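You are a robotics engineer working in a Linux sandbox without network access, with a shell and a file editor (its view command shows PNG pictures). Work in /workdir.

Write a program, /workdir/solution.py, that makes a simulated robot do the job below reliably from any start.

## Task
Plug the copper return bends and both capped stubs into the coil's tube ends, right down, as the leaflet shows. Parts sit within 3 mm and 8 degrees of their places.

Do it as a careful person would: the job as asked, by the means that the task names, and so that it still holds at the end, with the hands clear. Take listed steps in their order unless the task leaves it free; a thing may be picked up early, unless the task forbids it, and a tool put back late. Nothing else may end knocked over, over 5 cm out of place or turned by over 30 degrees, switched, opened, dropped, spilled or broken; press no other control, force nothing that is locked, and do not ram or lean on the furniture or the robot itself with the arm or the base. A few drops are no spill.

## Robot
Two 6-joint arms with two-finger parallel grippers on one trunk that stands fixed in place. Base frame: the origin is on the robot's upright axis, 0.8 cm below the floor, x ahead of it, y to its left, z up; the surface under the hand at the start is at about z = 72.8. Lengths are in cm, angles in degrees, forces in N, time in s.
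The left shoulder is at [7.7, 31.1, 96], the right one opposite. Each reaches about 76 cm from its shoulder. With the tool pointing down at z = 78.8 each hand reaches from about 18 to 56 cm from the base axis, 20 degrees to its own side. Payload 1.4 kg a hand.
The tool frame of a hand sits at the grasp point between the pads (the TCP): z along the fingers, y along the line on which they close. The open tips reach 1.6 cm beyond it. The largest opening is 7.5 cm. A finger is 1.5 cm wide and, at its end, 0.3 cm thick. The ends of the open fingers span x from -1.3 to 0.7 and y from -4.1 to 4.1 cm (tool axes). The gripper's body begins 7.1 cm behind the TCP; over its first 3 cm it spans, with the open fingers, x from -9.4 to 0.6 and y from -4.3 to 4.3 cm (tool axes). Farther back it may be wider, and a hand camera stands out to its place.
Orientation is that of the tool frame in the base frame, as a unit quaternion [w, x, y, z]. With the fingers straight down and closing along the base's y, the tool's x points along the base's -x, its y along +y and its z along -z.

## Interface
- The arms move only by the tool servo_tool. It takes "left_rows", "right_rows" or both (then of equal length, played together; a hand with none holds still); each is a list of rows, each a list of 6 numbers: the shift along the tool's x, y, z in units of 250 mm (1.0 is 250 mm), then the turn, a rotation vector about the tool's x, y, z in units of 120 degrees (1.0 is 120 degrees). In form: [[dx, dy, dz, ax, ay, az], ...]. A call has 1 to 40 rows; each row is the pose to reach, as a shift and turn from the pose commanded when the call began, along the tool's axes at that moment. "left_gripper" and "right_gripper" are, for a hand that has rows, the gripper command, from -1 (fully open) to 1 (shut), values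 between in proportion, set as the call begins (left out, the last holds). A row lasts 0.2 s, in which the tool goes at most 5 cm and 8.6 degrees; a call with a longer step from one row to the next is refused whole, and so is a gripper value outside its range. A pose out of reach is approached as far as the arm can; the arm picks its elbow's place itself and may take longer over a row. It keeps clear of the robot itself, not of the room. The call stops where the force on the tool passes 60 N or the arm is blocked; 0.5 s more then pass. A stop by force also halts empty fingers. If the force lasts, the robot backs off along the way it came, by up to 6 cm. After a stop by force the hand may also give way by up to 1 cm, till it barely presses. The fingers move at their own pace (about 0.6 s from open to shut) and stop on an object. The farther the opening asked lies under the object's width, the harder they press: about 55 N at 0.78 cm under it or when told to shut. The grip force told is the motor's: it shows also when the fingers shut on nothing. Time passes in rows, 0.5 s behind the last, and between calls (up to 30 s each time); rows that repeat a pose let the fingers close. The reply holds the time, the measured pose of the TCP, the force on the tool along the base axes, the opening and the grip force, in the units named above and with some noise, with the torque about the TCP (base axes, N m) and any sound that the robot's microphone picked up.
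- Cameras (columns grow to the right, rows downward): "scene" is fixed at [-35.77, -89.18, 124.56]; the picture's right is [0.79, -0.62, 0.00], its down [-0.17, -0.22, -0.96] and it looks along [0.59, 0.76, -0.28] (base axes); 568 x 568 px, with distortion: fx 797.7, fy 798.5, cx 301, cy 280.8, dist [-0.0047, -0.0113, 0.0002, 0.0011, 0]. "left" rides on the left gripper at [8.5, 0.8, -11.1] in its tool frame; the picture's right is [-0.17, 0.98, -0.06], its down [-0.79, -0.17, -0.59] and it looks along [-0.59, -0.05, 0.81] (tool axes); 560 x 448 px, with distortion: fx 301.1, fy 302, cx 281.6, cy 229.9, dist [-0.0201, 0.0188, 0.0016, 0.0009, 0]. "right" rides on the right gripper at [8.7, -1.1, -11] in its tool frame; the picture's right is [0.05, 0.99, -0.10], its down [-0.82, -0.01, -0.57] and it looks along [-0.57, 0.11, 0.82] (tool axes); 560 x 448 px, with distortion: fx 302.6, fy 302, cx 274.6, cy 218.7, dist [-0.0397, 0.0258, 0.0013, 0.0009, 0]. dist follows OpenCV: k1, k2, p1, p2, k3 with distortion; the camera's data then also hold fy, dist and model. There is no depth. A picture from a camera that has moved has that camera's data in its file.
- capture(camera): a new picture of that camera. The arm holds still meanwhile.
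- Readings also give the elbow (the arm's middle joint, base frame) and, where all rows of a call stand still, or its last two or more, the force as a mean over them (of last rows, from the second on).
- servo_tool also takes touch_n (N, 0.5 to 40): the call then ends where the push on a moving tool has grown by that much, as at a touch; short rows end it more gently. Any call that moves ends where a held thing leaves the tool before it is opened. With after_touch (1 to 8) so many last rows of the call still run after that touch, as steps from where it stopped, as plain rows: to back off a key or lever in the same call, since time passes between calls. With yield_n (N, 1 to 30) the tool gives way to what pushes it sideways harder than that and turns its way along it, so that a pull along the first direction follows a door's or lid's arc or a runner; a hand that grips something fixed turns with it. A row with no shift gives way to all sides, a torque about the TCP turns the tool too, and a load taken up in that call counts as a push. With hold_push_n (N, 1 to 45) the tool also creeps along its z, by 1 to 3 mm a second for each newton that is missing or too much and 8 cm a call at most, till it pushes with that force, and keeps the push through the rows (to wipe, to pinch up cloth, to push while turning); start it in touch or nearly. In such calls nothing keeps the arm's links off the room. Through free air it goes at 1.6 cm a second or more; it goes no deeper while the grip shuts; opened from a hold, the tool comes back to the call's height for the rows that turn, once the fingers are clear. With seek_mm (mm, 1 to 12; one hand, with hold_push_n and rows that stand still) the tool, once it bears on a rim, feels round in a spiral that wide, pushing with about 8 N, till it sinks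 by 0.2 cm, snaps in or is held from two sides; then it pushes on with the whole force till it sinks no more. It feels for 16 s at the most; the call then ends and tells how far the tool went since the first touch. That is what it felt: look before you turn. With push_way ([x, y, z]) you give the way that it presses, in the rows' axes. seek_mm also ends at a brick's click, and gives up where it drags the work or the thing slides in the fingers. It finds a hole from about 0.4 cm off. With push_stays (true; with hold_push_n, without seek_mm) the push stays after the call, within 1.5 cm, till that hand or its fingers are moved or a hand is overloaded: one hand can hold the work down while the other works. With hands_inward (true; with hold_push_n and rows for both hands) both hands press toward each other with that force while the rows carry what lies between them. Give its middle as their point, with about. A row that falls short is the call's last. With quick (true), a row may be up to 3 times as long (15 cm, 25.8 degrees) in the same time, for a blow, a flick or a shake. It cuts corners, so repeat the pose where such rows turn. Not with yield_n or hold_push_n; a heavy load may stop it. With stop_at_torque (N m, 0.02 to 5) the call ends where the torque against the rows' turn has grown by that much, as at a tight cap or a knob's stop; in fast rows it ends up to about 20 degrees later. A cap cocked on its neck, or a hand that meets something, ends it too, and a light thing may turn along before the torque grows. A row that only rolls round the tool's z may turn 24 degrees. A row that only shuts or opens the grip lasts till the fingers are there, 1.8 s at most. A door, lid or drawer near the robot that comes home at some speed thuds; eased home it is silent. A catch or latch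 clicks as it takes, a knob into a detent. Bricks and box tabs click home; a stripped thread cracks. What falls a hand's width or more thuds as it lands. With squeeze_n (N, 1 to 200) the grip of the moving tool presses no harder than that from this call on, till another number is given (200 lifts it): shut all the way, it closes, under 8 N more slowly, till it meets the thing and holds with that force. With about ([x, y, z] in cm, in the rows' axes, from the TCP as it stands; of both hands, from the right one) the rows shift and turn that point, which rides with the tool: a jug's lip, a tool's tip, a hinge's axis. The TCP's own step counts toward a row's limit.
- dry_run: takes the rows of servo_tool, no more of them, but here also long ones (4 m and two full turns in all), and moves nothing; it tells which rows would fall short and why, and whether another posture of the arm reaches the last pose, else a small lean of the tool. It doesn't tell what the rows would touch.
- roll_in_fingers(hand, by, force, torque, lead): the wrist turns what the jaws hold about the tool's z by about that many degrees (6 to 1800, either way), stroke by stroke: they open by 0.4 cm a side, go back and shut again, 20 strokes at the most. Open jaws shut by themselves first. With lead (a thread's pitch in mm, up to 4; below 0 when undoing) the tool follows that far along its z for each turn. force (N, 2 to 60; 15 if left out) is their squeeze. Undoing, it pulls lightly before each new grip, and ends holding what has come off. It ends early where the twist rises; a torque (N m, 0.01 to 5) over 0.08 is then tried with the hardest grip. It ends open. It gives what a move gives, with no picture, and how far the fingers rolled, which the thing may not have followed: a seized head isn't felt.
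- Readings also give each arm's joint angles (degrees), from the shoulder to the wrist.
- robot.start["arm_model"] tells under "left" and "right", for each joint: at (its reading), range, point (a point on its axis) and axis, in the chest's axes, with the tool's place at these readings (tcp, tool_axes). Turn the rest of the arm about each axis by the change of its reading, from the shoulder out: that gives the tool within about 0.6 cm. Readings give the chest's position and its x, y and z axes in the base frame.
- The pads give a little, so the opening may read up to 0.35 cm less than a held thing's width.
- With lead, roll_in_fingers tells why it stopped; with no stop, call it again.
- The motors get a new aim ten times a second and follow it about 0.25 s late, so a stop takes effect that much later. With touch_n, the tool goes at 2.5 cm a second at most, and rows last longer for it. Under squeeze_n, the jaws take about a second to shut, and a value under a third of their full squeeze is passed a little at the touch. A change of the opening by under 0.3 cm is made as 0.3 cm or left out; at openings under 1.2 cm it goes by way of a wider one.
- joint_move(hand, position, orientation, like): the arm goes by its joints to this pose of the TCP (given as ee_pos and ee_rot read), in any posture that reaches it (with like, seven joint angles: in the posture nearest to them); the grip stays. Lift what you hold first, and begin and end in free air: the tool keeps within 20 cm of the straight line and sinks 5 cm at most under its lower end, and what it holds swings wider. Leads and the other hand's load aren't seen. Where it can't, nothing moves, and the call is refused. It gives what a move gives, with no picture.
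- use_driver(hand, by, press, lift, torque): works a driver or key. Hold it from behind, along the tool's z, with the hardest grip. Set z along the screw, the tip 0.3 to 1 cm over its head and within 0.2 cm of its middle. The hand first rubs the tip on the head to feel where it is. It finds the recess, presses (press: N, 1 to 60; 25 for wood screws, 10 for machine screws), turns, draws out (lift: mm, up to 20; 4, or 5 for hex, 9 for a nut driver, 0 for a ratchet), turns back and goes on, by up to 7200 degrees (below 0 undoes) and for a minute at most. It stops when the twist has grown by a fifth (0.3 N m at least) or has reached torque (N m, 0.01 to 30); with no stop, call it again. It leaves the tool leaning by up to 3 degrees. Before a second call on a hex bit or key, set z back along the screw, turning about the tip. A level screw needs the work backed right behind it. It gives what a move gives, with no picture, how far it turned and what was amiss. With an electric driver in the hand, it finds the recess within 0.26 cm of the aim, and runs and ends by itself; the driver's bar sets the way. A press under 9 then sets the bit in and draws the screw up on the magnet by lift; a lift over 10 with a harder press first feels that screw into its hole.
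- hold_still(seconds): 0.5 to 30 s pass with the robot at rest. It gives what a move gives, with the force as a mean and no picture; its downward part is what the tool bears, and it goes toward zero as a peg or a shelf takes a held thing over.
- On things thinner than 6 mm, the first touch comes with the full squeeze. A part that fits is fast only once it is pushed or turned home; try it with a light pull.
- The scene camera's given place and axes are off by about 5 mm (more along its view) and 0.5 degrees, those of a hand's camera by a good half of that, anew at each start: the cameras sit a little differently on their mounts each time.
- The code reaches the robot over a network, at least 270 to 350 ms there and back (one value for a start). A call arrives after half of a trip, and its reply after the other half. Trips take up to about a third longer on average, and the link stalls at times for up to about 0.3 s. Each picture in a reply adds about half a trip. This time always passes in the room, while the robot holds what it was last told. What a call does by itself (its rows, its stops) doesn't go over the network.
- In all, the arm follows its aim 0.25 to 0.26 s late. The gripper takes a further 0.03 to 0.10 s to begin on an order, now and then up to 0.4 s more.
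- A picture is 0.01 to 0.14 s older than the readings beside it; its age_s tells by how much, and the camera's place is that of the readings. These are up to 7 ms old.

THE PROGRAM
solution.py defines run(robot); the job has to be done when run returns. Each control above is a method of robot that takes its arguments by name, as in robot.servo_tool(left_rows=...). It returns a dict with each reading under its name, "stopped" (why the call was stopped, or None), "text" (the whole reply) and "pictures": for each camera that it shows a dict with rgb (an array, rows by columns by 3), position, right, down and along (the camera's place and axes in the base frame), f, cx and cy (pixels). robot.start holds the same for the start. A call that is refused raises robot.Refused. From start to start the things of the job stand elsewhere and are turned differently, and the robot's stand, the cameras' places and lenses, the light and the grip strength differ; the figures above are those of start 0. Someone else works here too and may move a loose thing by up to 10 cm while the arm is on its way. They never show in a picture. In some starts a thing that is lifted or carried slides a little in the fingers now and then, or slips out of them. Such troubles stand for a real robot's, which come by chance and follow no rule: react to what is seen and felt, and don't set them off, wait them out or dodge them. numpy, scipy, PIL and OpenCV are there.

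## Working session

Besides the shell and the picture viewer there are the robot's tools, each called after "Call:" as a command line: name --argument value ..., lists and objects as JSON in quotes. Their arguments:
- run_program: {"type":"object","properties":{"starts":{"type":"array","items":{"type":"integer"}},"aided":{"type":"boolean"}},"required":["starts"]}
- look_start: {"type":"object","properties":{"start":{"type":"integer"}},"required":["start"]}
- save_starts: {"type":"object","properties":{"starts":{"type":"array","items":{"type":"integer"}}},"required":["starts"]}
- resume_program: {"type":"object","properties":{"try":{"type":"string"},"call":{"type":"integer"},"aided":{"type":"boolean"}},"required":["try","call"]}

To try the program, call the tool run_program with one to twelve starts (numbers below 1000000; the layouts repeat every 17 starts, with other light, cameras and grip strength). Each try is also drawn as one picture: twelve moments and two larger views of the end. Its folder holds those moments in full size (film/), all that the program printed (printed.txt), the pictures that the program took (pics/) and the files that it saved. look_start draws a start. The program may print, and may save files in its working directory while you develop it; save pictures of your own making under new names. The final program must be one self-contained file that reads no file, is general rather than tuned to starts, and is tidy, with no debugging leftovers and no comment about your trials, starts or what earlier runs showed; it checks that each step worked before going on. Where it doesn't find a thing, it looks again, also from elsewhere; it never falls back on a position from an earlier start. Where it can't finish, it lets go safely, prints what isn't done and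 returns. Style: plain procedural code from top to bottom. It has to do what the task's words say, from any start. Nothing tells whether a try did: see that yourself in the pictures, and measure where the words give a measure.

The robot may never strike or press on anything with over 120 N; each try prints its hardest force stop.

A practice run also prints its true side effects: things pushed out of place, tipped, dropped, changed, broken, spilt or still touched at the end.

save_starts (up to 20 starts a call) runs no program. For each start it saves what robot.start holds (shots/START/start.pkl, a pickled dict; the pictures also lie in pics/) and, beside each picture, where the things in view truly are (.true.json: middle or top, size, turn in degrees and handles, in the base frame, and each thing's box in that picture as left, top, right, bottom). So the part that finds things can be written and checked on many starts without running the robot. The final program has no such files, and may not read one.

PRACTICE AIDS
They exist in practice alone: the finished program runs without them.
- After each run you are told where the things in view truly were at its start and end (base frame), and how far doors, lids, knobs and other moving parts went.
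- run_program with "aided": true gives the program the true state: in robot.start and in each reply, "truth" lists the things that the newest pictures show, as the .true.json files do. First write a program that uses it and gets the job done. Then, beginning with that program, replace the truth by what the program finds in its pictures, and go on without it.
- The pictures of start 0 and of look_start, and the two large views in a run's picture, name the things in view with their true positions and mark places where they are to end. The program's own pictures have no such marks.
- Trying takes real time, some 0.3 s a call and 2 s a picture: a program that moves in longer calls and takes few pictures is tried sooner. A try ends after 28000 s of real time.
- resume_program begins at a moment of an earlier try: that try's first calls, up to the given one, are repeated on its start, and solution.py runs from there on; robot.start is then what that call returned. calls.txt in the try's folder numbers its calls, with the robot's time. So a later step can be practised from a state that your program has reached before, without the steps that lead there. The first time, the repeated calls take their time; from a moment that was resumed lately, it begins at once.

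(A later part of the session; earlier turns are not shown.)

```bash
cd /workdir && ls && ls src dev runs && cat src/a_base.py
```

```text
dev
pics
runs
shots
solution.py
src
start0
v
dev:
base0.py
base1.py
build.sh
devlog.py
f_plan.py
fake.py
g_handle.py
kin.py
logs.py
mont.py
n.sh
sum.py
t1.py
t10.py
t11.py
t12.py
t13.py
t14.py
t15.py
t16.py
t17.py
t2.py
t3.py
t4.py
t5.py
t6.py
t7.py
t8.py
t9.py
vis.py
x1.py
x2.py
x3.py

runs:
002_start1
003_start1
005_start1
005_start14
005_start7
006_start1
007_start4
007_start5
008_start4
009_start1
009_start17
009_start7
010_start1
010_start17
010_start7
011_start17
011_start5
011_start7

src:
a_base.py
b_vision.py
c_motion.py
d_survey.py
"""Plugs the return bends and the capped stubs into the evaporator coil.

All places are kept in the coil's frame: the origin lies amid the rims of the tube ends, x points to the back row,
y to the left and z up.  Its unit is 1/3.6 of the tube pitch, about a centimetre.  Each arm learns from its own
pictures of the coil where that frame is, how large the unit is and how far its joints are off.
"""
from itertools import product

import cv2
import numpy as np
from numpy.linalg import inv, norm, solve
from scipy import ndimage
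from scipy.optimize import linear_sum_assignment
from scipy.sparse.csgraph import dijkstra
from scipy.spatial.distance import cdist
from scipy.spatial.transform import Rotation

# ---------------------------------------------------------------- shapes and figures

PITCH, CUP_RADIUS, CUP_HEIGHT = 3.6, 0.77, 1.51
HOLES = np.array([[row * PITCH * 3 ** 0.5 / 4, (3.5 - row / 4 - i) * PITCH, 0] for row in (-1, 1) for i in range(8)])
STEPS = [("bend", (9, 10)), ("bend", (11, 12)), ("bend", (13, 14)),          # the leaflet's order: back row,
         ("bend", (1, 2)), ("bend", (3, 4)), ("bend", (5, 6)),               # front row,
         ("bend", (7, 15)), ("blue", (8,)), ("yellow", (0,))]                # crossover, outlet stub, inlet stub
TUBE, LEG, APEX, SEAT = 0.565, 1.34, 3.14, 1.1
BENCH, BOARD, RACK = -13.4, -12.5, -11.5
BOXES = np.array([[(-3.5, -15.6, BOARD), (3.5, 15.6, -CUP_HEIGHT)],          # finned block
                  [(-3.9, -16.4, BOARD), (3.9, 16.4, -4.2)],                 # its end brackets
                  [(-4.8, -16.4, BOARD), (4.8, 16.4, BOARD + 0.6)],          # its foot
                  [(-15.1, -28.3, BENCH), (5.6, 28.3, BOARD)],               # job board
                  [(-14.0, 19.3, BOARD), (4.5, 26.8, RACK)],                 # racks
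                  [(-14.0, -26.8, BOARD), (4.5, -19.3, RACK)]])
COPPER, YELLOW, BLUE, PLAIN = range(4)
PROFILES = {                                                                 # from, to, radius, radius, colour
    "yellow": [(0, 0.95, TUBE, TUBE, COPPER), (0.95, 1.4, 0.6, 0.6, PLAIN), (1.4, 2.05, TUBE, TUBE, COPPER),
               (2.05, 2.55, TUBE, 0.9, PLAIN), (2.55, 4.95, 0.9, 0.9, COPPER), (4.95, 5.6, 0.9, 0.4, PLAIN),
               (5.6, 6.9, 0.57, 0.57, YELLOW)],
    "blue": [(0, 0.95, TUBE, TUBE, COPPER), (0.95, 1.4, 0.6, 0.6, PLAIN), (1.4, 4.35, TUBE, TUBE, COPPER),
             (4.35, 5.65, 1.15, 1.15, PLAIN), (5.65, 6.9, 0.93, 0.93, BLUE)]}
GRIP_HEIGHT = dict(bend=APEX, yellow=4.0, blue=5.4)
WIDTH = dict(bend=2 * TUBE, yellow=1.75, blue=2.2)
FINGER = np.array([(0.80, 2.21, -5.40), (0.68, 0.74, -1.59), (0.65, 0.16, 1.60),       # outline, y from the pad
                   (-0.35, -0.05, 1.11), (-1.72, -0.03, -0.28), (-4.57, 0.16, -3.51)])
FINGER_BALLS = np.array([(0.4, 0.1, 1.35, 0.25), (-0.25, 0.1, 1.0, 0.22), (0.35, 0.25, 0.3, 0.3), (-0.9, 0.15, 0.3, 0.22),
                         (-1.6, 0.15, -0.4, 0.25), (0.25, 0.4, -1.0, 0.4), (-3.0, 0.2, -2.0, 0.35),
                         (-1.2, 0.35, -1.7, 0.4), (0.1, 0.6, -2.5, 0.6), (-4.5, 0.3, -3.8, 0.5), (-2.3, 0.7, -4, 0.8),
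                         (-0.1, 0.9, -4.1, 0.9), (-6.5, 0.5, -5.3, 0.7), (-8.7, 0.5, -6.3, 0.9), (-0.4, 1.1, -5.8, 1.3)])
BODY_BALLS = np.array([(x, y, -9, 2.8) for x in (-7.2, -4.4, -1.6) for y in (-2.3, 2.3)] +
                      [(-4.5, 0, -13, 3.7), (-4.5, 0, -17, 4), (3.5, 0, -12.5, 1.8), (9, 0, -12, 3)])
JOINTS = [0, 1, 3, 4, 5, 6]
STIFFNESS = np.array([80, 80, 80, 10, 10, 10.0])                             # N m / rad
FRICTION = np.radians([0.3, 1.3, 1.0, 0.85, 0.8, 0.7])
BACKLASH = np.radians([0.3, 0.1, 0.05, 0.1, 0.17, 0.17])
# An arm's errors: the coil's place, turn and scale, five joint offsets, three sags, three shares of the backlash.
USUAL_ERRORS = np.r_[50, 0, 85.5, 0, 0, 0, 1.02, np.zeros(5), 0.08, 0.05, 0.35, 0.8, 0.9, 0.8]
ERROR_WIDTHS = np.r_[30, 30, 1.5, 0.3, 0.3, 30, 0.05, 1.2, 1.2, 3, 3, 3, 0.04, 0.06, 0.3, 0.3, 0.5, 0.5]
ROW_UNITS = np.repeat([25, np.radians(120)], 3)
COIL_VIEWS = [(2, 30, 35, 27), (2, 10, 60, 25), (2, -20, 45, 26), (3, -45, 30, 22),    # y, twist, slope, distance
              (4, -75, 45, 20), (8, -95, 15, 21), (5, 65, 25, 22), (3, 95, 45, 21)]
SIDE_VIEWS = [(-10, 4, 0, 30, 0), (-10, 12, 80, 25, 40), (-6, 25, 50, 35, 45),         # x, y, twist, slope, swing
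              (-6, 27, 0, 22, 0), (-7, 25, -70, 35, -60)]
DOWN = np.diag([-1.0, 1, -1])
RANDOM = np.random.default_rng(0)


class Setback(Exception):
    """A step did not work out."""


# ---------------------------------------------------------------- poses

def unit(v):
    return v / (norm(v, axis=-1, keepdims=True) + 1e-12)


def spin(vector):
    return cv2.Rodrigues(np.asarray(vector, float))[0]


def turn(axis, degrees):
    return spin(np.eye(3)["xyz".index(axis)] * np.radians(degrees))


def frame(rotation=np.eye(3), place=(0, 0, 0)):
    pose = np.eye(4)
    pose[:3, :3], pose[:3, 3] = rotation, place
    return pose


def squared(matrix):
    u, _, v = np.linalg.svd(matrix)
    return u @ v


def carry(pose, points):
    return np.asarray(points) @ pose[:3, :3].T + pose[:3, 3]


def gap(pose, other):
    """The shift and rotation vector that lead from other to pose."""
    return np.r_[pose[:3, 3] - other[:3, 3], Rotation.from_matrix(pose[:3, :3] @ other[:3, :3].T).as_rotvec()]


def moved(pose, by):
    """The pose after a shift and, if six numbers are given, a rotation about its own origin."""
    return frame(spin(by[3:]) @ pose[:3, :3] if len(by) > 3 else pose[:3, :3], pose[:3, 3] + by[:3])


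def raised(pose, height):
    return moved(pose, [0, 0, height])


def backed(pose, distance):
    return pose @ frame(place=(0, 0, -distance))


def spread(shift, degrees):
    return np.diag(np.r_[np.broadcast_to(shift, 3), np.broadcast_to(np.radians(degrees), 3)] ** 2)


# ---------------------------------------------------------------- the arms' kinematics

def read_pose(reply, side):
    w, x, y, z = reply[side + "_ee_rot"]
    return frame(Rotation.from_quat([x, y, z, w]).as_matrix(), reply[side + "_ee_pos"])


def camera_pose(picture):
    return frame(squared(np.c_[picture["right"], picture["down"], picture["along"]]), picture["position"])


def make_arm(robot, side):
    start = robot.start
    model = start["arm_model"][side]
    chest = frame(squared(np.array(start["chest axes"]).T), start["chest position"])
    at = np.radians(model["at"])[JOINTS]
    tool = chest @ frame(squared(np.array(model["tool_axes"]).T), model["tcp"])
    picture = start["pictures"].get(side) or robot.capture(camera=side)["pictures"][side]
    mount = inv(tool) @ camera_pose(picture)
    return dict(robot=robot, side=side, sign=1 if side == "left" else -1, at=at, tool=tool, told_mount=mount,
                mount=mount, range=np.radians(model["range"])[JOINTS],
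                points=carry(chest, np.array(model["point"])[JOINTS]),
                axes=unit(np.array(model["axis"])[JOINTS] @ chest[:3, :3].T), command=at, adrift=False, joints=at,
                play=np.zeros(6), friction=np.array([FRICTION, FRICTION]), stiction=np.array([FRICTION, FRICTION]) * 1.4,
                opening=start[side + "_opening"], held=None, fix=np.zeros(6), sightings=[], fingers_seen=False,
                errors=USUAL_ERRORS.copy())


def forward(arm, joints):
    """The tool's pose in the base frame, its Jacobian and a point of each joint."""
    rotation, shift = np.eye(3), np.zeros(3)
    axes, points = np.empty((6, 3)), np.empty((6, 3))
    for i, change in enumerate(joints - arm["at"]):
        axes[i], points[i] = rotation @ arm["axes"][i], rotation @ arm["points"][i] + shift
        rotation = rotation @ spin(arm["axes"][i] * change)
        shift = points[i] - rotation @ arm["points"][i]
    pose = frame(rotation, shift) @ arm["tool"]
    lever = pose[:3, 3] - points
    swing = axes[:, [1, 2, 0]] * lever[:, [2, 0, 1]] - axes[:, [2, 0, 1]] * lever[:, [1, 2, 0]]
    return pose, np.vstack([swing.T, axes.T]), points


def link_angles(arm, joints, play, errors):
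    """Where the links truly stand: the readings with their offsets, the sag under weight and the gears' play."""
    pose, jacobian, points = forward(arm, joints)
    centres = np.array([(points[1] + points[2]) / 2, (points[2] + points[3]) / 2, carry(pose, [-4.5, 0, -13])])
    outward = np.array([jacobian[4, 1], -jacobian[3, 1], 0])
    weights = np.array([0.13, 0.09, 0.14])
    torque = np.array([weights[i:] @ ((centres[i:] - points[i + 1]) @ outward) for i in range(3)])
    slack = BACKLASH * play * np.r_[errors[15], 1, 1, 1, errors[16:18]]
    return joints + np.radians(np.r_[0, errors[7:12]] + np.r_[0, errors[12:15] * torque, 0, 0]) + slack


def to_coil(errors, pose):
    pose = inv(frame(spin(np.radians(errors[3:6])), errors[:3])) @ pose
    return frame(pose[:3, :3], pose[:3, 3] / errors[6])


def to_base(errors, pose):
    return frame(spin(np.radians(errors[3:6])), errors[:3]) @ frame(pose[:3, :3], pose[:3, 3] * errors[6])


def tool_at(arm, joints, play=0.0):
    return to_coil(arm["errors"], forward(arm, link_angles(arm, joints, play, arm["errors"]))[0])


def tool_pose(arm):
    """The tool's pose now, corrected by the last picture."""
    return moved(tool_at(arm, arm["joints"], arm["play"]), arm["fix"])


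def coil_jacobian(arm, joints):
    errors = arm["errors"]
    jacobian, back = forward(arm, link_angles(arm, joints, 0.0, errors))[1], spin(-np.radians(errors[3:6]))
    return np.vstack([back @ jacobian[:3] / errors[6], back @ jacobian[3:]])


def camera_mount(arm):
    return frame(arm["mount"][:3, :3], arm["mount"][:3, 3] / arm["errors"][6])


def inverse(arm, pose, joints=None):
    """Joint angles for a pose in the base frame, limits aside; None if there are none."""
    if joints is None:
        wrist = carry(pose, [-4.5, 0, -16.5]) - arm["points"][0]
        if norm(wrist) > 63:
            return None
        joints = np.r_[np.arctan2(wrist[1], wrist[0]) * arm["axes"][0, 2], np.radians([35, 75, 40, 90, 0])]
        rest, jacobian, _ = forward(arm, joints)
        joints[5] = gap(pose, rest)[3:] @ jacobian[3:, 5]
    weight = np.array([1, 1, 1, 20, 20, 20.0])
    for _ in range(14):
        now, jacobian, _ = forward(arm, joints)
        miss = gap(pose, now) * weight
        if norm(miss) < 2e-3:
            return joints
        jacobian = jacobian * weight[:, None]
        step = solve(jacobian.T @ jacobian + 0.05 * np.eye(6), jacobian.T @ miss)
        joints = joints + step * min(1, 0.6 / np.abs(step).max())
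    return None


def leeway(arm, joints):
    """Degrees to the nearest joint limit or to a stretched elbow."""
    return np.degrees(min((joints - arm["range"][:, 0]).min(), (arm["range"][:, 1] - joints).min(),
                          joints[2] - 0.3, 1.35 - abs(joints[4] - np.pi / 2)))


def reach(arm, pose, near=None, margin=5.0):
    """The readings at which the tool truly has this pose in the coil's frame; None if out of reach."""
    links = inverse(arm, to_base(arm["errors"], pose), near)
    if links is None:
        return None
    joints = 2 * links - link_angles(arm, links, 0.0, arm["errors"])
    return joints if leeway(arm, joints) > margin else None


def note_joints(arm, joints):
    change = joints - arm["joints"]
    arm["play"] = np.clip(arm["play"] - change / BACKLASH, -1, 1)
    arm["fix"] = arm["fix"] * np.exp(-(norm(change) / 0.5) ** 2)
    arm["joints"] = joints


def note_reply(arm, reply):
    joints = np.radians(reply[arm["side"] + "_joint angles"])[JOINTS]
    pose, jacobian, _ = forward(arm, joints)
    weight = np.array([100, 100, 100, 900, 900, 900.0])
    jacobian, miss = jacobian * weight[:, None], gap(read_pose(reply, arm["side"]), pose) * weight
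    note_joints(arm, joints + solve(jacobian.T @ jacobian + 1200 ** 2 * np.eye(6), jacobian.T @ miss))
    arm["opening"] = reply[arm["side"] + "_opening"]


def pose_doubt(arm):
    """Covariance of the tool's pose as reckoned from the joints."""
    jacobian = coil_jacobian(arm, arm["joints"]) * np.radians([0.14, 0.08, 0.08, 0.15, 0.2, 0.2])
    return jacobian @ jacobian.T + spread(0.06, 0.15)


def calibrate(arm):
    """Fits the coil's place and size and the joints' errors to all sightings of the coil."""
    def misses(errors):
        rows = []
        for seen in arm["sightings"]:
            pose = forward(arm, link_angles(arm, seen["joints"], seen["play"], errors))[0] @ arm["mount"]
            rows.append(seen["weight"] @ gap(seen["tool"], to_coil(errors, pose) @ inv(seen["mount"])))
        return np.array(rows)

    errors = arm["errors"]
    for round_ in range(4):
        miss = misses(errors)
        slope = np.array([(misses(errors + 1e-4 * e) - miss).ravel() / 1e-4 for e in np.eye(len(errors))]).T
        trust = np.repeat(1 / (1 + (miss ** 2).mean(1) / 6 * (round_ > 1)), 6)
        errors = errors - solve(slope.T @ (slope * trust[:, None]) + np.diag(ERROR_WIDTHS ** -2.0),
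                                slope.T @ (trust * miss.ravel()) + (errors - USUAL_ERRORS) / ERROR_WIDTHS ** 2)
    arm["errors"], arm["fix"] = errors, np.zeros(6)
    return np.sqrt((misses(errors) ** 2).mean(1))
```

```bash
cd /workdir && cat src/b_vision.py
```

```text
# ---------------------------------------------------------------- models of the copper parts

def ring(centre, axis, radius, count):
    across = unit(np.cross(axis, [1, 0, 0]))
    angles = np.arange(count)[:, None] * 2 * np.pi / count
    outward = np.cos(angles) * across + np.sin(angles) * np.cross(axis, across)
    return centre + radius * outward, outward


def make_shape(pieces):
    """A shape from round pieces: (one end, other end, their radii, colour, which of the ends show a rim)."""
    hulls, sides, rims, balls = [], [], [], []
    for a, b, radius_a, radius_b, colour, ends in pieces:
        a, b = np.array(a, float), np.array(b, float)
        axis, count = unit(b - a), max(1, round(norm(b - a) / 0.3))
        hulls.append(np.vstack([ring(a, axis, radius_a, 12)[0], ring(b, axis, radius_b, 12)[0]]))
        for t in (np.arange(count) + 0.5) / count:
            balls.append(np.r_[a + t * (b - a), radius_a + t * (radius_b - radius_a), colour])
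            if colour != PLAIN:
                sides.append(np.r_[balls[-1][:4], axis, colour])
        for end in ends:
            points, outward = ring((a, b)[end], axis, (radius_a, radius_b)[end], 16)
            rims.append(np.c_[points, outward, np.cross(axis, outward), np.full(16, colour)])
    return dict(hulls=np.array(hulls), sides=np.array(sides), rims=np.vstack(rims), balls=np.array(balls))


def bend_shape():
    arc = [(0, PITCH / 2 * np.cos(a), LEG + PITCH / 2 * np.sin(a)) for a in np.linspace(0, np.pi, 21)]
    pieces = [(a, b, TUBE, TUBE, COPPER, ()) for a, b in zip(arc, arc[1:])]
    for y in (-PITCH / 2, PITCH / 2):
        pieces += [((0, y, 0), (0, y, 0.9), TUBE, TUBE, COPPER, (0,)), ((0, y, 0.9), (0, y, LEG), 0.6, 0.6, PLAIN, ())]
    return make_shape(pieces)


def stub_shape(kind):
    return make_shape([((0, 0, a), (0, 0, b), ra, rb, colour, (0,) if a == 0 else (1,) * (colour in (YELLOW, BLUE)))
                       for a, b, ra, rb, colour in PROFILES[kind]])


SHAPES = dict(bend=bend_shape(), yellow=stub_shape("yellow"), blue=stub_shape("blue"),
              cups=make_shape([(h - [0, 0, CUP_HEIGHT], h, CUP_RADIUS, CUP_RADIUS, COPPER, (0, 1)) for h in HOLES]))
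CUPS = dict(kind="cups", pose=np.eye(4))


def outline(shape, eye):
    """Points that may lie on the silhouette, each with its outward and its running direction and its colour."""
    sides = shape["sides"]
    centre, radius, axis = sides[:, :3], sides[:, 3:4], sides[:, 4:7]
    sight = eye - centre
    across = sight - axis * (sight * axis).sum(1, keepdims=True)
    lean = np.minimum(1, radius / norm(across, axis=1, keepdims=True))
    found = [shape["rims"]]
    for sign in (-1, 1):
        outward = lean * unit(across) + sign * np.sqrt(1 - lean ** 2) * np.cross(axis, unit(across))
        found.append(np.c_[centre + radius * outward, outward, axis, sides[:, 7]][lean[:, 0] < 0.7])
    return np.vstack(found)


# ---------------------------------------------------------------- pictures

def project(view, camera, points):
    local = (points - camera[:3, 3]) @ camera[:3, :3]
    depth = np.maximum(local[..., 2], 0.5)
    x, y = local[..., 0] / depth, local[..., 1] / depth
    fx, fy, cx, cy, k1, k2, p1, p2 = view["lens"]
    r2 = np.minimum(x * x + y * y, 2.5)
    gain, xy = 1 + k1 * r2 + k2 * r2 * r2, np.clip(x * y, -1.3, 1.3)
    return np.stack([fx * (x * gain + 2 * p1 * xy + p2 * (r2 + 2 * np.minimum(x * x, r2))) + cx,
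                     fy * (y * gain + 2 * p2 * xy + p1 * (r2 + 2 * np.minimum(y * y, r2))) + cy], -1)


def sample(image, pixels):
    """The image's values at any array of pixel places; 0 outside of it."""
    flat = np.asarray(pixels, np.float32).reshape(-1, 2)
    grid = np.vstack([flat, np.zeros((-len(flat) % 512 + 512, 2), np.float32)]).reshape(-1, 512, 2)
    values = cv2.remap(image, np.clip(grid, -9, 9999), None, cv2.INTER_LINEAR)
    return values.reshape((-1,) + image.shape[2:])[:len(flat)].reshape(pixels.shape[:-1] + image.shape[2:])


def paint(mask, hulls):
    for pixels in hulls:
        cv2.fillConvexPoly(mask, cv2.convexHull(np.int32(np.clip(pixels, -3000, 3000) * 8)), 1, shift=3)
    return mask


def finger(opening, sign):
    return (FINGER + [0, opening / 2, 0]) * [1, sign, 1]


def hand_mask(arm, view):
    half = view["opening"] / 2 + 2.6
    solids = [np.array([(x, y, z) for x in (0.8, -9.4) for y in (-half, half) for z in (-5.4, -13)])]
    for sign in (-1, 1):
        points = finger(view["opening"], sign)
        solids += [points[1:5], np.vstack([points[[0, 1, 4, 5]], [(-9.4, sign * view["opening"] / 2, -6.3)]])]
    return paint(np.zeros(view["rgb"].shape[:2], np.float32), [project(view, arm["mount"], s) for s in solids])


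def develop(arm, view):
    """Balances the colours on the grey fingers and works out how coppery, yellow and blue each pixel is."""
    hand = hand_mask(arm, view)
    view["hand"] = cv2.dilate(hand, np.ones((3, 3) if arm["fingers_seen"] else (21, 21), np.uint8))
    image = view["rgb"].astype(np.float32)
    grey = cv2.blur(image, (5, 5))[cv2.erode(hand, np.ones((21, 21), np.uint8)) > 0] + 1
    image /= np.float32(np.median(grey / grey[:, 1:2], 0))
    view["light"] = cv2.GaussianBlur(128 * (image / 128) ** 2.2, (0, 0), 0.6)
    red, green, blue = np.moveaxis(np.log(cv2.GaussianBlur(image, (0, 0), 0.8) + 8), -1, 0)
    warm = np.clip((green - blue + 0.04) / 0.1, 0, 1)
    view["tones"] = np.dstack([np.clip(red - green, 0.05, 0.65) * warm / 0.5,
                               np.clip(green - blue - 1.5 * np.abs(red - green - 0.1) - 0.25, 0, 0.6) / 0.5,
                               np.clip(blue - green - 0.15, 0, 0.5) / 0.4])


def snap(arm):
    """Takes a picture with the arm's camera."""
    picture = arm["robot"].capture(camera=arm["side"])["pictures"][arm["side"]]
    joints = inverse(arm, camera_pose(picture) @ inv(arm["told_mount"]), arm["joints"])
    if joints is not None:
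        note_joints(arm, joints)
    lens = np.r_[picture["f"], picture.get("fy", picture["f"]), picture["cx"], picture["cy"],
                 picture.get("dist", np.zeros(4))[:4]]
    view = dict(rgb=np.asarray(picture["rgb"]), lens=lens, opening=arm["opening"], joints=arm["joints"],
                play=arm["play"], camera=tool_pose(arm) @ camera_mount(arm))
    develop(arm, view)
    return view


def mask_partner(arm, view):
    """Marks the other hand's fingers in a picture."""
    other = arm["partner"]
    for sign in (-1, 1):
        corners = np.vstack([FINGER * [1, 0, 1], FINGER * [1, 0, 1] + np.outer(0.6 - 0.22 * FINGER[:, 2], [0, 1, 0])])
        corners = carry(tool_pose(other), (corners + [0, other["opening"] / 2, 0]) * [1, sign, 1])
        paint(view["hand"], [project(view, view["camera"], corners)])


def hidden(eye, points):
    """Which points the coil, the board or a rack hides from the eye."""
    ray = points - eye
    ray = np.where(np.abs(ray) < 1e-6, 1e-6, ray)
    result = np.zeros(points.shape[:-1], bool)
    for low, high in np.vstack([BOXES, [[(-2.3, -14.3, -2), (2.3, 14.3, 0.15)]]]):
        a, b = (low - eye) / ray, (high - [0, 0, 0.15] - eye) / ray
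        enter, leave = np.minimum(a, b).max(-1), np.maximum(a, b).min(-1)
        result |= (enter < leave) & (enter < 1) & (leave > 0)
    return result


def cover(view, things):
    mask = np.zeros_like(view["hand"])
    for thing in things:
        camera = inv(thing["pose"]) @ view["camera"]
        hulls = SHAPES[thing["kind"]]["hulls"]
        paint(mask, project(view, camera, hulls[((hulls - camera[:3, 3]) @ camera[:3, 2]).min(1) > 2]))
    return mask


def summit(values, index):
    """Climbs each row of values from index to its peak: the peak's place and its height (0 at the row's end)."""
    rows, last = np.arange(len(index)), values.shape[1] - 2
    for _ in range(2):
        index = np.clip(index, 1, last)
        index = index - 1 + np.argmax([values[rows, index + d] for d in (-1, 0, 1)], 0)
    inside = (index >= 1) & (index <= last)
    index = np.clip(index, 1, last)
    a, b, c = (values[rows, index + d] for d in (-1, 0, 1))
    return index + np.clip(0.5 * (a - c) / (a - 2 * b + c - 1e-6), -1, 1), b * inside


def silhouette(view, kind, camera, others):
    """The visible silhouette: points of the shape, their pixels, outward directions in the picture and colours."""
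    edge = outline(SHAPES[kind], camera[:3, 3])
    edge = edge[~hidden(view["camera"][:3, 3], carry(view["camera"] @ inv(camera), edge[:, :3])) | (kind == "cups")]
    points = edge[:, :3]
    pixels = project(view, camera, points)
    normal = unit(project(view, camera, points + 0.01 * edge[:, 6:9]) - pixels)[:, ::-1] * [1, -1]
    normal *= np.sign(((project(view, camera, points + 0.01 * edge[:, 3:6]) - pixels) * normal).sum(1))[:, None]
    free = 1 - np.maximum(view["hand"], others)
    outside = free * (1 - cover(dict(view, camera=camera), [dict(kind=kind, pose=np.eye(4))]))
    good = (sample(outside, pixels + 1.8 * normal) > 0.6) & (sample(outside, pixels + 3.5 * normal) > 0.9)
    good &= sample(1 - view["hand"], pixels - 2.5 * normal) > 0.9
    good &= (points - camera[:3, 3]) @ camera[:3, 2] > 4
    return points[good], pixels[good], normal[good], edge[good, 9].astype(int)


def find_edges(view, pixels, normal, colour, width):
    """How far along each normal the part's colour ends, and how clearly."""
    steps = np.arange(-width - 3, width + 3.01, 0.5)
    line, aside = pixels[:, None] + steps[:, None] * normal[:, None], (normal[:, ::-1] * [1, -1])[:, None]
    light = sum(sample(view["light"], line + k * aside) for k in (-1, 0, 1)) / 3
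    tone = ndimage.uniform_filter1d(sample(view["tones"], line)[np.arange(len(line)), :, colour], 5, axis=1)
    contrast = np.clip((tone[:, 2:-10] - tone[:, 10:-2] - 0.04) / 0.35, 0, 1)
    change = light[:, 7:-5] - light[:, 5:-7]
    tint = (change * np.array([(-1, 0.5, 0.5), (-0.5, -0.5, 1), (0.7, 0.3, -1)])[colour][:, None]).sum(-1)
    strength = np.sqrt(0.3 * change.mean(-1) ** 2 + np.maximum(tint, 0) ** 2)
    place, height = summit(strength, (np.sqrt(strength) * contrast).argmax(1))
    return place / 2 - width, contrast[np.arange(len(line)), np.int32(place + 0.5)] * np.clip(height / 3, 0, 1)


def fit(views, kind, cameras, doubt, others, widths):
    """Lays a shape's silhouette on its edges.

    cameras(x) gives each view's camera in the shape's frame for six unknowns x, whose covariance is doubt.
    Gives x, what the pictures tell of it, the share of the silhouette that was met and its length in points.
    """
    x, told, share, count = np.zeros(6), np.zeros((6, 6)), 0.0, 0
    for width in widths:
        slopes, misses, weights = [], [], []
        nudged = [cameras(x + 1e-4 * e) for e in np.eye(6)]
        for i, (view, camera) in enumerate(zip(views, cameras(x))):
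            points, pixels, normal, colour = silhouette(view, kind, camera, others[i])
            if len(points) > 3:
                miss, weight = find_edges(view, pixels, normal, colour, width)
                slopes.append(np.array([((project(view, c[i], points) - pixels) * normal).sum(1) for c in nudged]).T)
                misses.append(miss)
                weights.append(weight)
        if not slopes:
            return np.zeros(6), np.zeros((6, 6)), 0.0, 0
        slope, miss, weight = np.vstack(slopes) / 1e-4, np.concatenate(misses), np.concatenate(weights)
        step, noise = np.zeros(6), 0.3 * width
        for scale in (2, 1.4, 1):
            trust = weight / (1 + ((miss - slope @ step) / (noise * scale)) ** 2) / noise ** 2
            told = slope.T @ (slope * trust[:, None])
            step = solve(told + inv(doubt), slope.T @ (trust * miss) - solve(doubt, x))
        x, count = x + step, len(miss)
        share = np.mean((weight > 0.15) & (np.abs(miss - slope @ step) < 1.0))
    return x, told, share, count


def swivel_to_cups(view):
    """The camera's pose after the small swivel that best puts copper on the tube ends and none between them."""
    middles = HOLES - [0, 0, 0.9]
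    between = np.vstack([middles + [0, PITCH / 2, -0.5], middles * [2, 1, 1.6]])
    copper = np.clip(view["tones"][..., COPPER] * 2 - 0.5, 0, 1) * (1 - view["hand"])
    copper = cv2.GaussianBlur(copper, (0, 0), 3)
    cameras = [view["camera"] @ frame(turn("x", a) @ turn("y", b)) for a, b in product(np.arange(-4, 4.1, 0.5), repeat=2)]
    return max(cameras, key=lambda c: sample(copper, project(view, c, middles)).mean()
               - sample(copper, project(view, c, between)).mean())


def sight_coil(arm, view, things=(), guess=None):
    """Corrects the tool's pose by the tube ends in view.  A guess stands in for an arm not yet calibrated."""
    mount, reckoned, doubt = camera_mount(arm), tool_at(arm, view["joints"], view["play"]), pose_doubt(arm)
    best = None
    for second_try in (False, True):
        camera = swivel_to_cups(view) if second_try else view["camera"] if guess is None else guess
        start, trial = camera @ inv(mount), dict(view, camera=camera)
        x, told, share, count = fit([trial], "cups", lambda x: [moved(start, x) @ mount],
                                    3 * doubt + spread(0.15, 0.4) if guess is None and not second_try else spread(2, 5),
                                    [cover(trial, things)], (8, 5, 3, 2, 2))
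        if count >= 45 and share > (best["share"] if best else 0.55):
            best = dict(joints=view["joints"], play=view["play"], tool=moved(start, x), mount=mount, share=share,
                        count=count, weight=np.linalg.cholesky(inv(inv(told + inv(spread(2, 5))) * 3 + doubt)).T)
        if share > 0.75 or guess is not None:
            break
    if best:
        view["camera"], arm["fix"] = best["tool"] @ mount, gap(best["tool"], reckoned)
    return best


def search_coil(view):
    """Looks all over the picture for the pattern of tube ends; gives the camera's rough pose against it."""
    copper = np.clip(view["tones"][..., COPPER] * 2 - 0.5, 0, 1) * (1 - view["hand"])
    cell, best = 0.25, (0, None, None, None)
    x, y = np.meshgrid(np.arange(-25, 25, cell), np.arange(-48, 48, cell), indexing="ij")
    for yaw in range(-24, 25, 3):
        plane = np.stack([x, y, np.full_like(x, -CUP_HEIGHT / 2)], -1) @ turn("z", yaw).T
        top = sample(copper, project(view, view["camera"], plane))
        spots = np.minimum(cv2.GaussianBlur(top, (0, 0), 1.8) - cv2.GaussianBlur(top, (0, 0), 6), 0.4)
        for size in np.arange(0.8, 1.25, 0.025):
            score = sum(spots[10 + i:i - 10, 70 + j:j - 70] for i, j in np.int32(np.round(HOLES[:, :2] * size / cell)))
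            i, j = np.unravel_index(score.argmax(), score.shape)
            if score[i, j] > best[0]:
                best = (score[i, j], plane[i + 10, j + 70], yaw, size)
    score, place, yaw, size = best
    blobs = cv2.morphologyEx(np.uint8(copper > 0.5), cv2.MORPH_CLOSE, np.ones((3, 3), np.uint8))
    centres = np.array([(c.min(0) + c.max(0))[0] / 2 for c in
                        cv2.findContours(blobs, cv2.RETR_EXTERNAL, cv2.CHAIN_APPROX_NONE)[0] if len(c) > 18])
    if score < 3.5 or len(centres) < 6:
        return None
    eye = view["camera"][:3, 3]
    start = inv(frame(turn("z", yaw), eye + (place - eye) / size + [0, 0, CUP_HEIGHT / 2])) @ view["camera"]
    x, middles, firm = np.zeros(6), HOLES - [0, 0, CUP_HEIGHT / 2], inv(spread(1.5, 2))
    for width in (7, 6, 5, 4, 3, 2, 2, 2):
        pixels, *nudged = [project(view, moved(np.eye(4), x + 1e-4 * e) @ start, middles)
                           for e in np.vstack([np.zeros(6), np.eye(6)])]
        miss = centres[norm(centres - pixels[:, None], axis=2).argmin(1)] - pixels
        trust = np.repeat((1 + (norm(miss, axis=1) / width) ** 2) ** -2.0, 2)
        slope = np.array([(p - pixels).ravel() / 1e-4 for p in nudged]).T
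        x = x + solve(slope.T @ (slope * trust[:, None]) + firm, slope.T @ (trust * miss.ravel()) - firm @ x)
    return moved(np.eye(4), x) @ start


def sight_fingers(arm, views):
    """Finds how the camera truly sits on the hand from the fingers, which alone stay sharp in a mean of views."""
    view, told = views[0], arm["told_mount"]
    mean = np.float32(np.mean([v["rgb"] for v in views], 0))
    light = cv2.GaussianBlur(128 * (mean / 128) ** 2.2, (0, 0), 0.6)
    soft = cv2.GaussianBlur(np.log(mean + 10), (0, 0), 1.2)
    edge = []
    for sign in (-1, 1):
        corners = finger(view["opening"], sign)
        for a, b, count in zip(corners, corners[1:], (12, 10, 2, 6, 8)):
            edge += [np.r_[a + t * (b - a), sign * (b - a)] for t in (np.arange(count) + 0.5) / count]
    points, along = np.array(edge)[:, :3], np.array(edge)[:, 3:]
    normal = unit(project(view, told, points + 0.01 * along) - project(view, told, points))[:, ::-1] * [-1, 1]
    shifts = np.mgrid[-0.9:0.91:0.09, -0.9:0.91:0.09, -1.6:1.21:0.2].reshape(3, -1).T
    pixels = project(view, told, points - (shifts @ told[:3, :3].T)[:, None])
    contrast = norm(sample(soft, pixels + 1.5 * normal) - sample(soft, pixels - 1.5 * normal), axis=2)
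    x, firm = np.r_[shifts[np.minimum(contrast, 0.6).mean(1).argmax()], 0, 0, 0], inv(spread((0.3, 0.3, 0.5), 0.2))
    for width in (4, 3, 2, 2):
        pixels, *nudged = [project(view, told @ moved(np.eye(4), x + 1e-4 * e), points)
                           for e in np.vstack([np.zeros(6), np.eye(6)])]
        line = sample(light, pixels[:, None] + np.arange(-width - 1, width + 1.01, 0.5)[:, None] * normal[:, None])
        strength = norm(line[:, 2:] - line[:, :-2], axis=2)
        place, height = summit(strength, (strength / (line[:, 1:-1].mean(-1) + 10)).argmax(1))
        miss = place / 2 - width - 0.5
        trust = np.clip(height / 8, 0, 1) / (1 + (miss / (0.25 * width)) ** 2) / 0.7 ** 2
        slope = np.array([((p - pixels) * normal).sum(1) / 1e-4 for p in nudged]).T
        x = x + solve(slope.T @ (slope * trust[:, None]) + firm, slope.T @ (trust * miss) - firm @ x)
    if np.median(np.abs(miss)) < 0.7:
        arm["mount"], arm["fingers_seen"] = told @ moved(np.eye(4), x), True


def sight_part(views, kind, pose, doubt, things, tries=1):
    """Fits a part's pose to pictures, from scattered starts if need be; gives it and the share of its outline met."""
    masks, pivot = [cover(view, [CUPS, *things]) for view in views], frame(place=(0, 0, GRIP_HEIGHT[kind]))
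    best = (pose, 0.0)
    for i in range(tries):
        scatter = RANDOM.multivariate_normal(np.zeros(6), doubt) * min(i / 2, 1.5)
        start = moved((best[0] if i % 2 else pose) @ pivot, scatter * (0.3 if i % 2 else 1))
        x, _, share, count = fit(views, kind, lambda x: [pivot @ inv(moved(start, x)) @ v["camera"] for v in views],
                                 doubt, masks, (11, 7, 5, 3, 2, 2))
        share *= min(1, count / 16)
        if share > best[1]:
            best = (moved(start, x) @ inv(pivot), share)
        if best[1] > 0.8 - 0.005 * i:
            break
    return best
```

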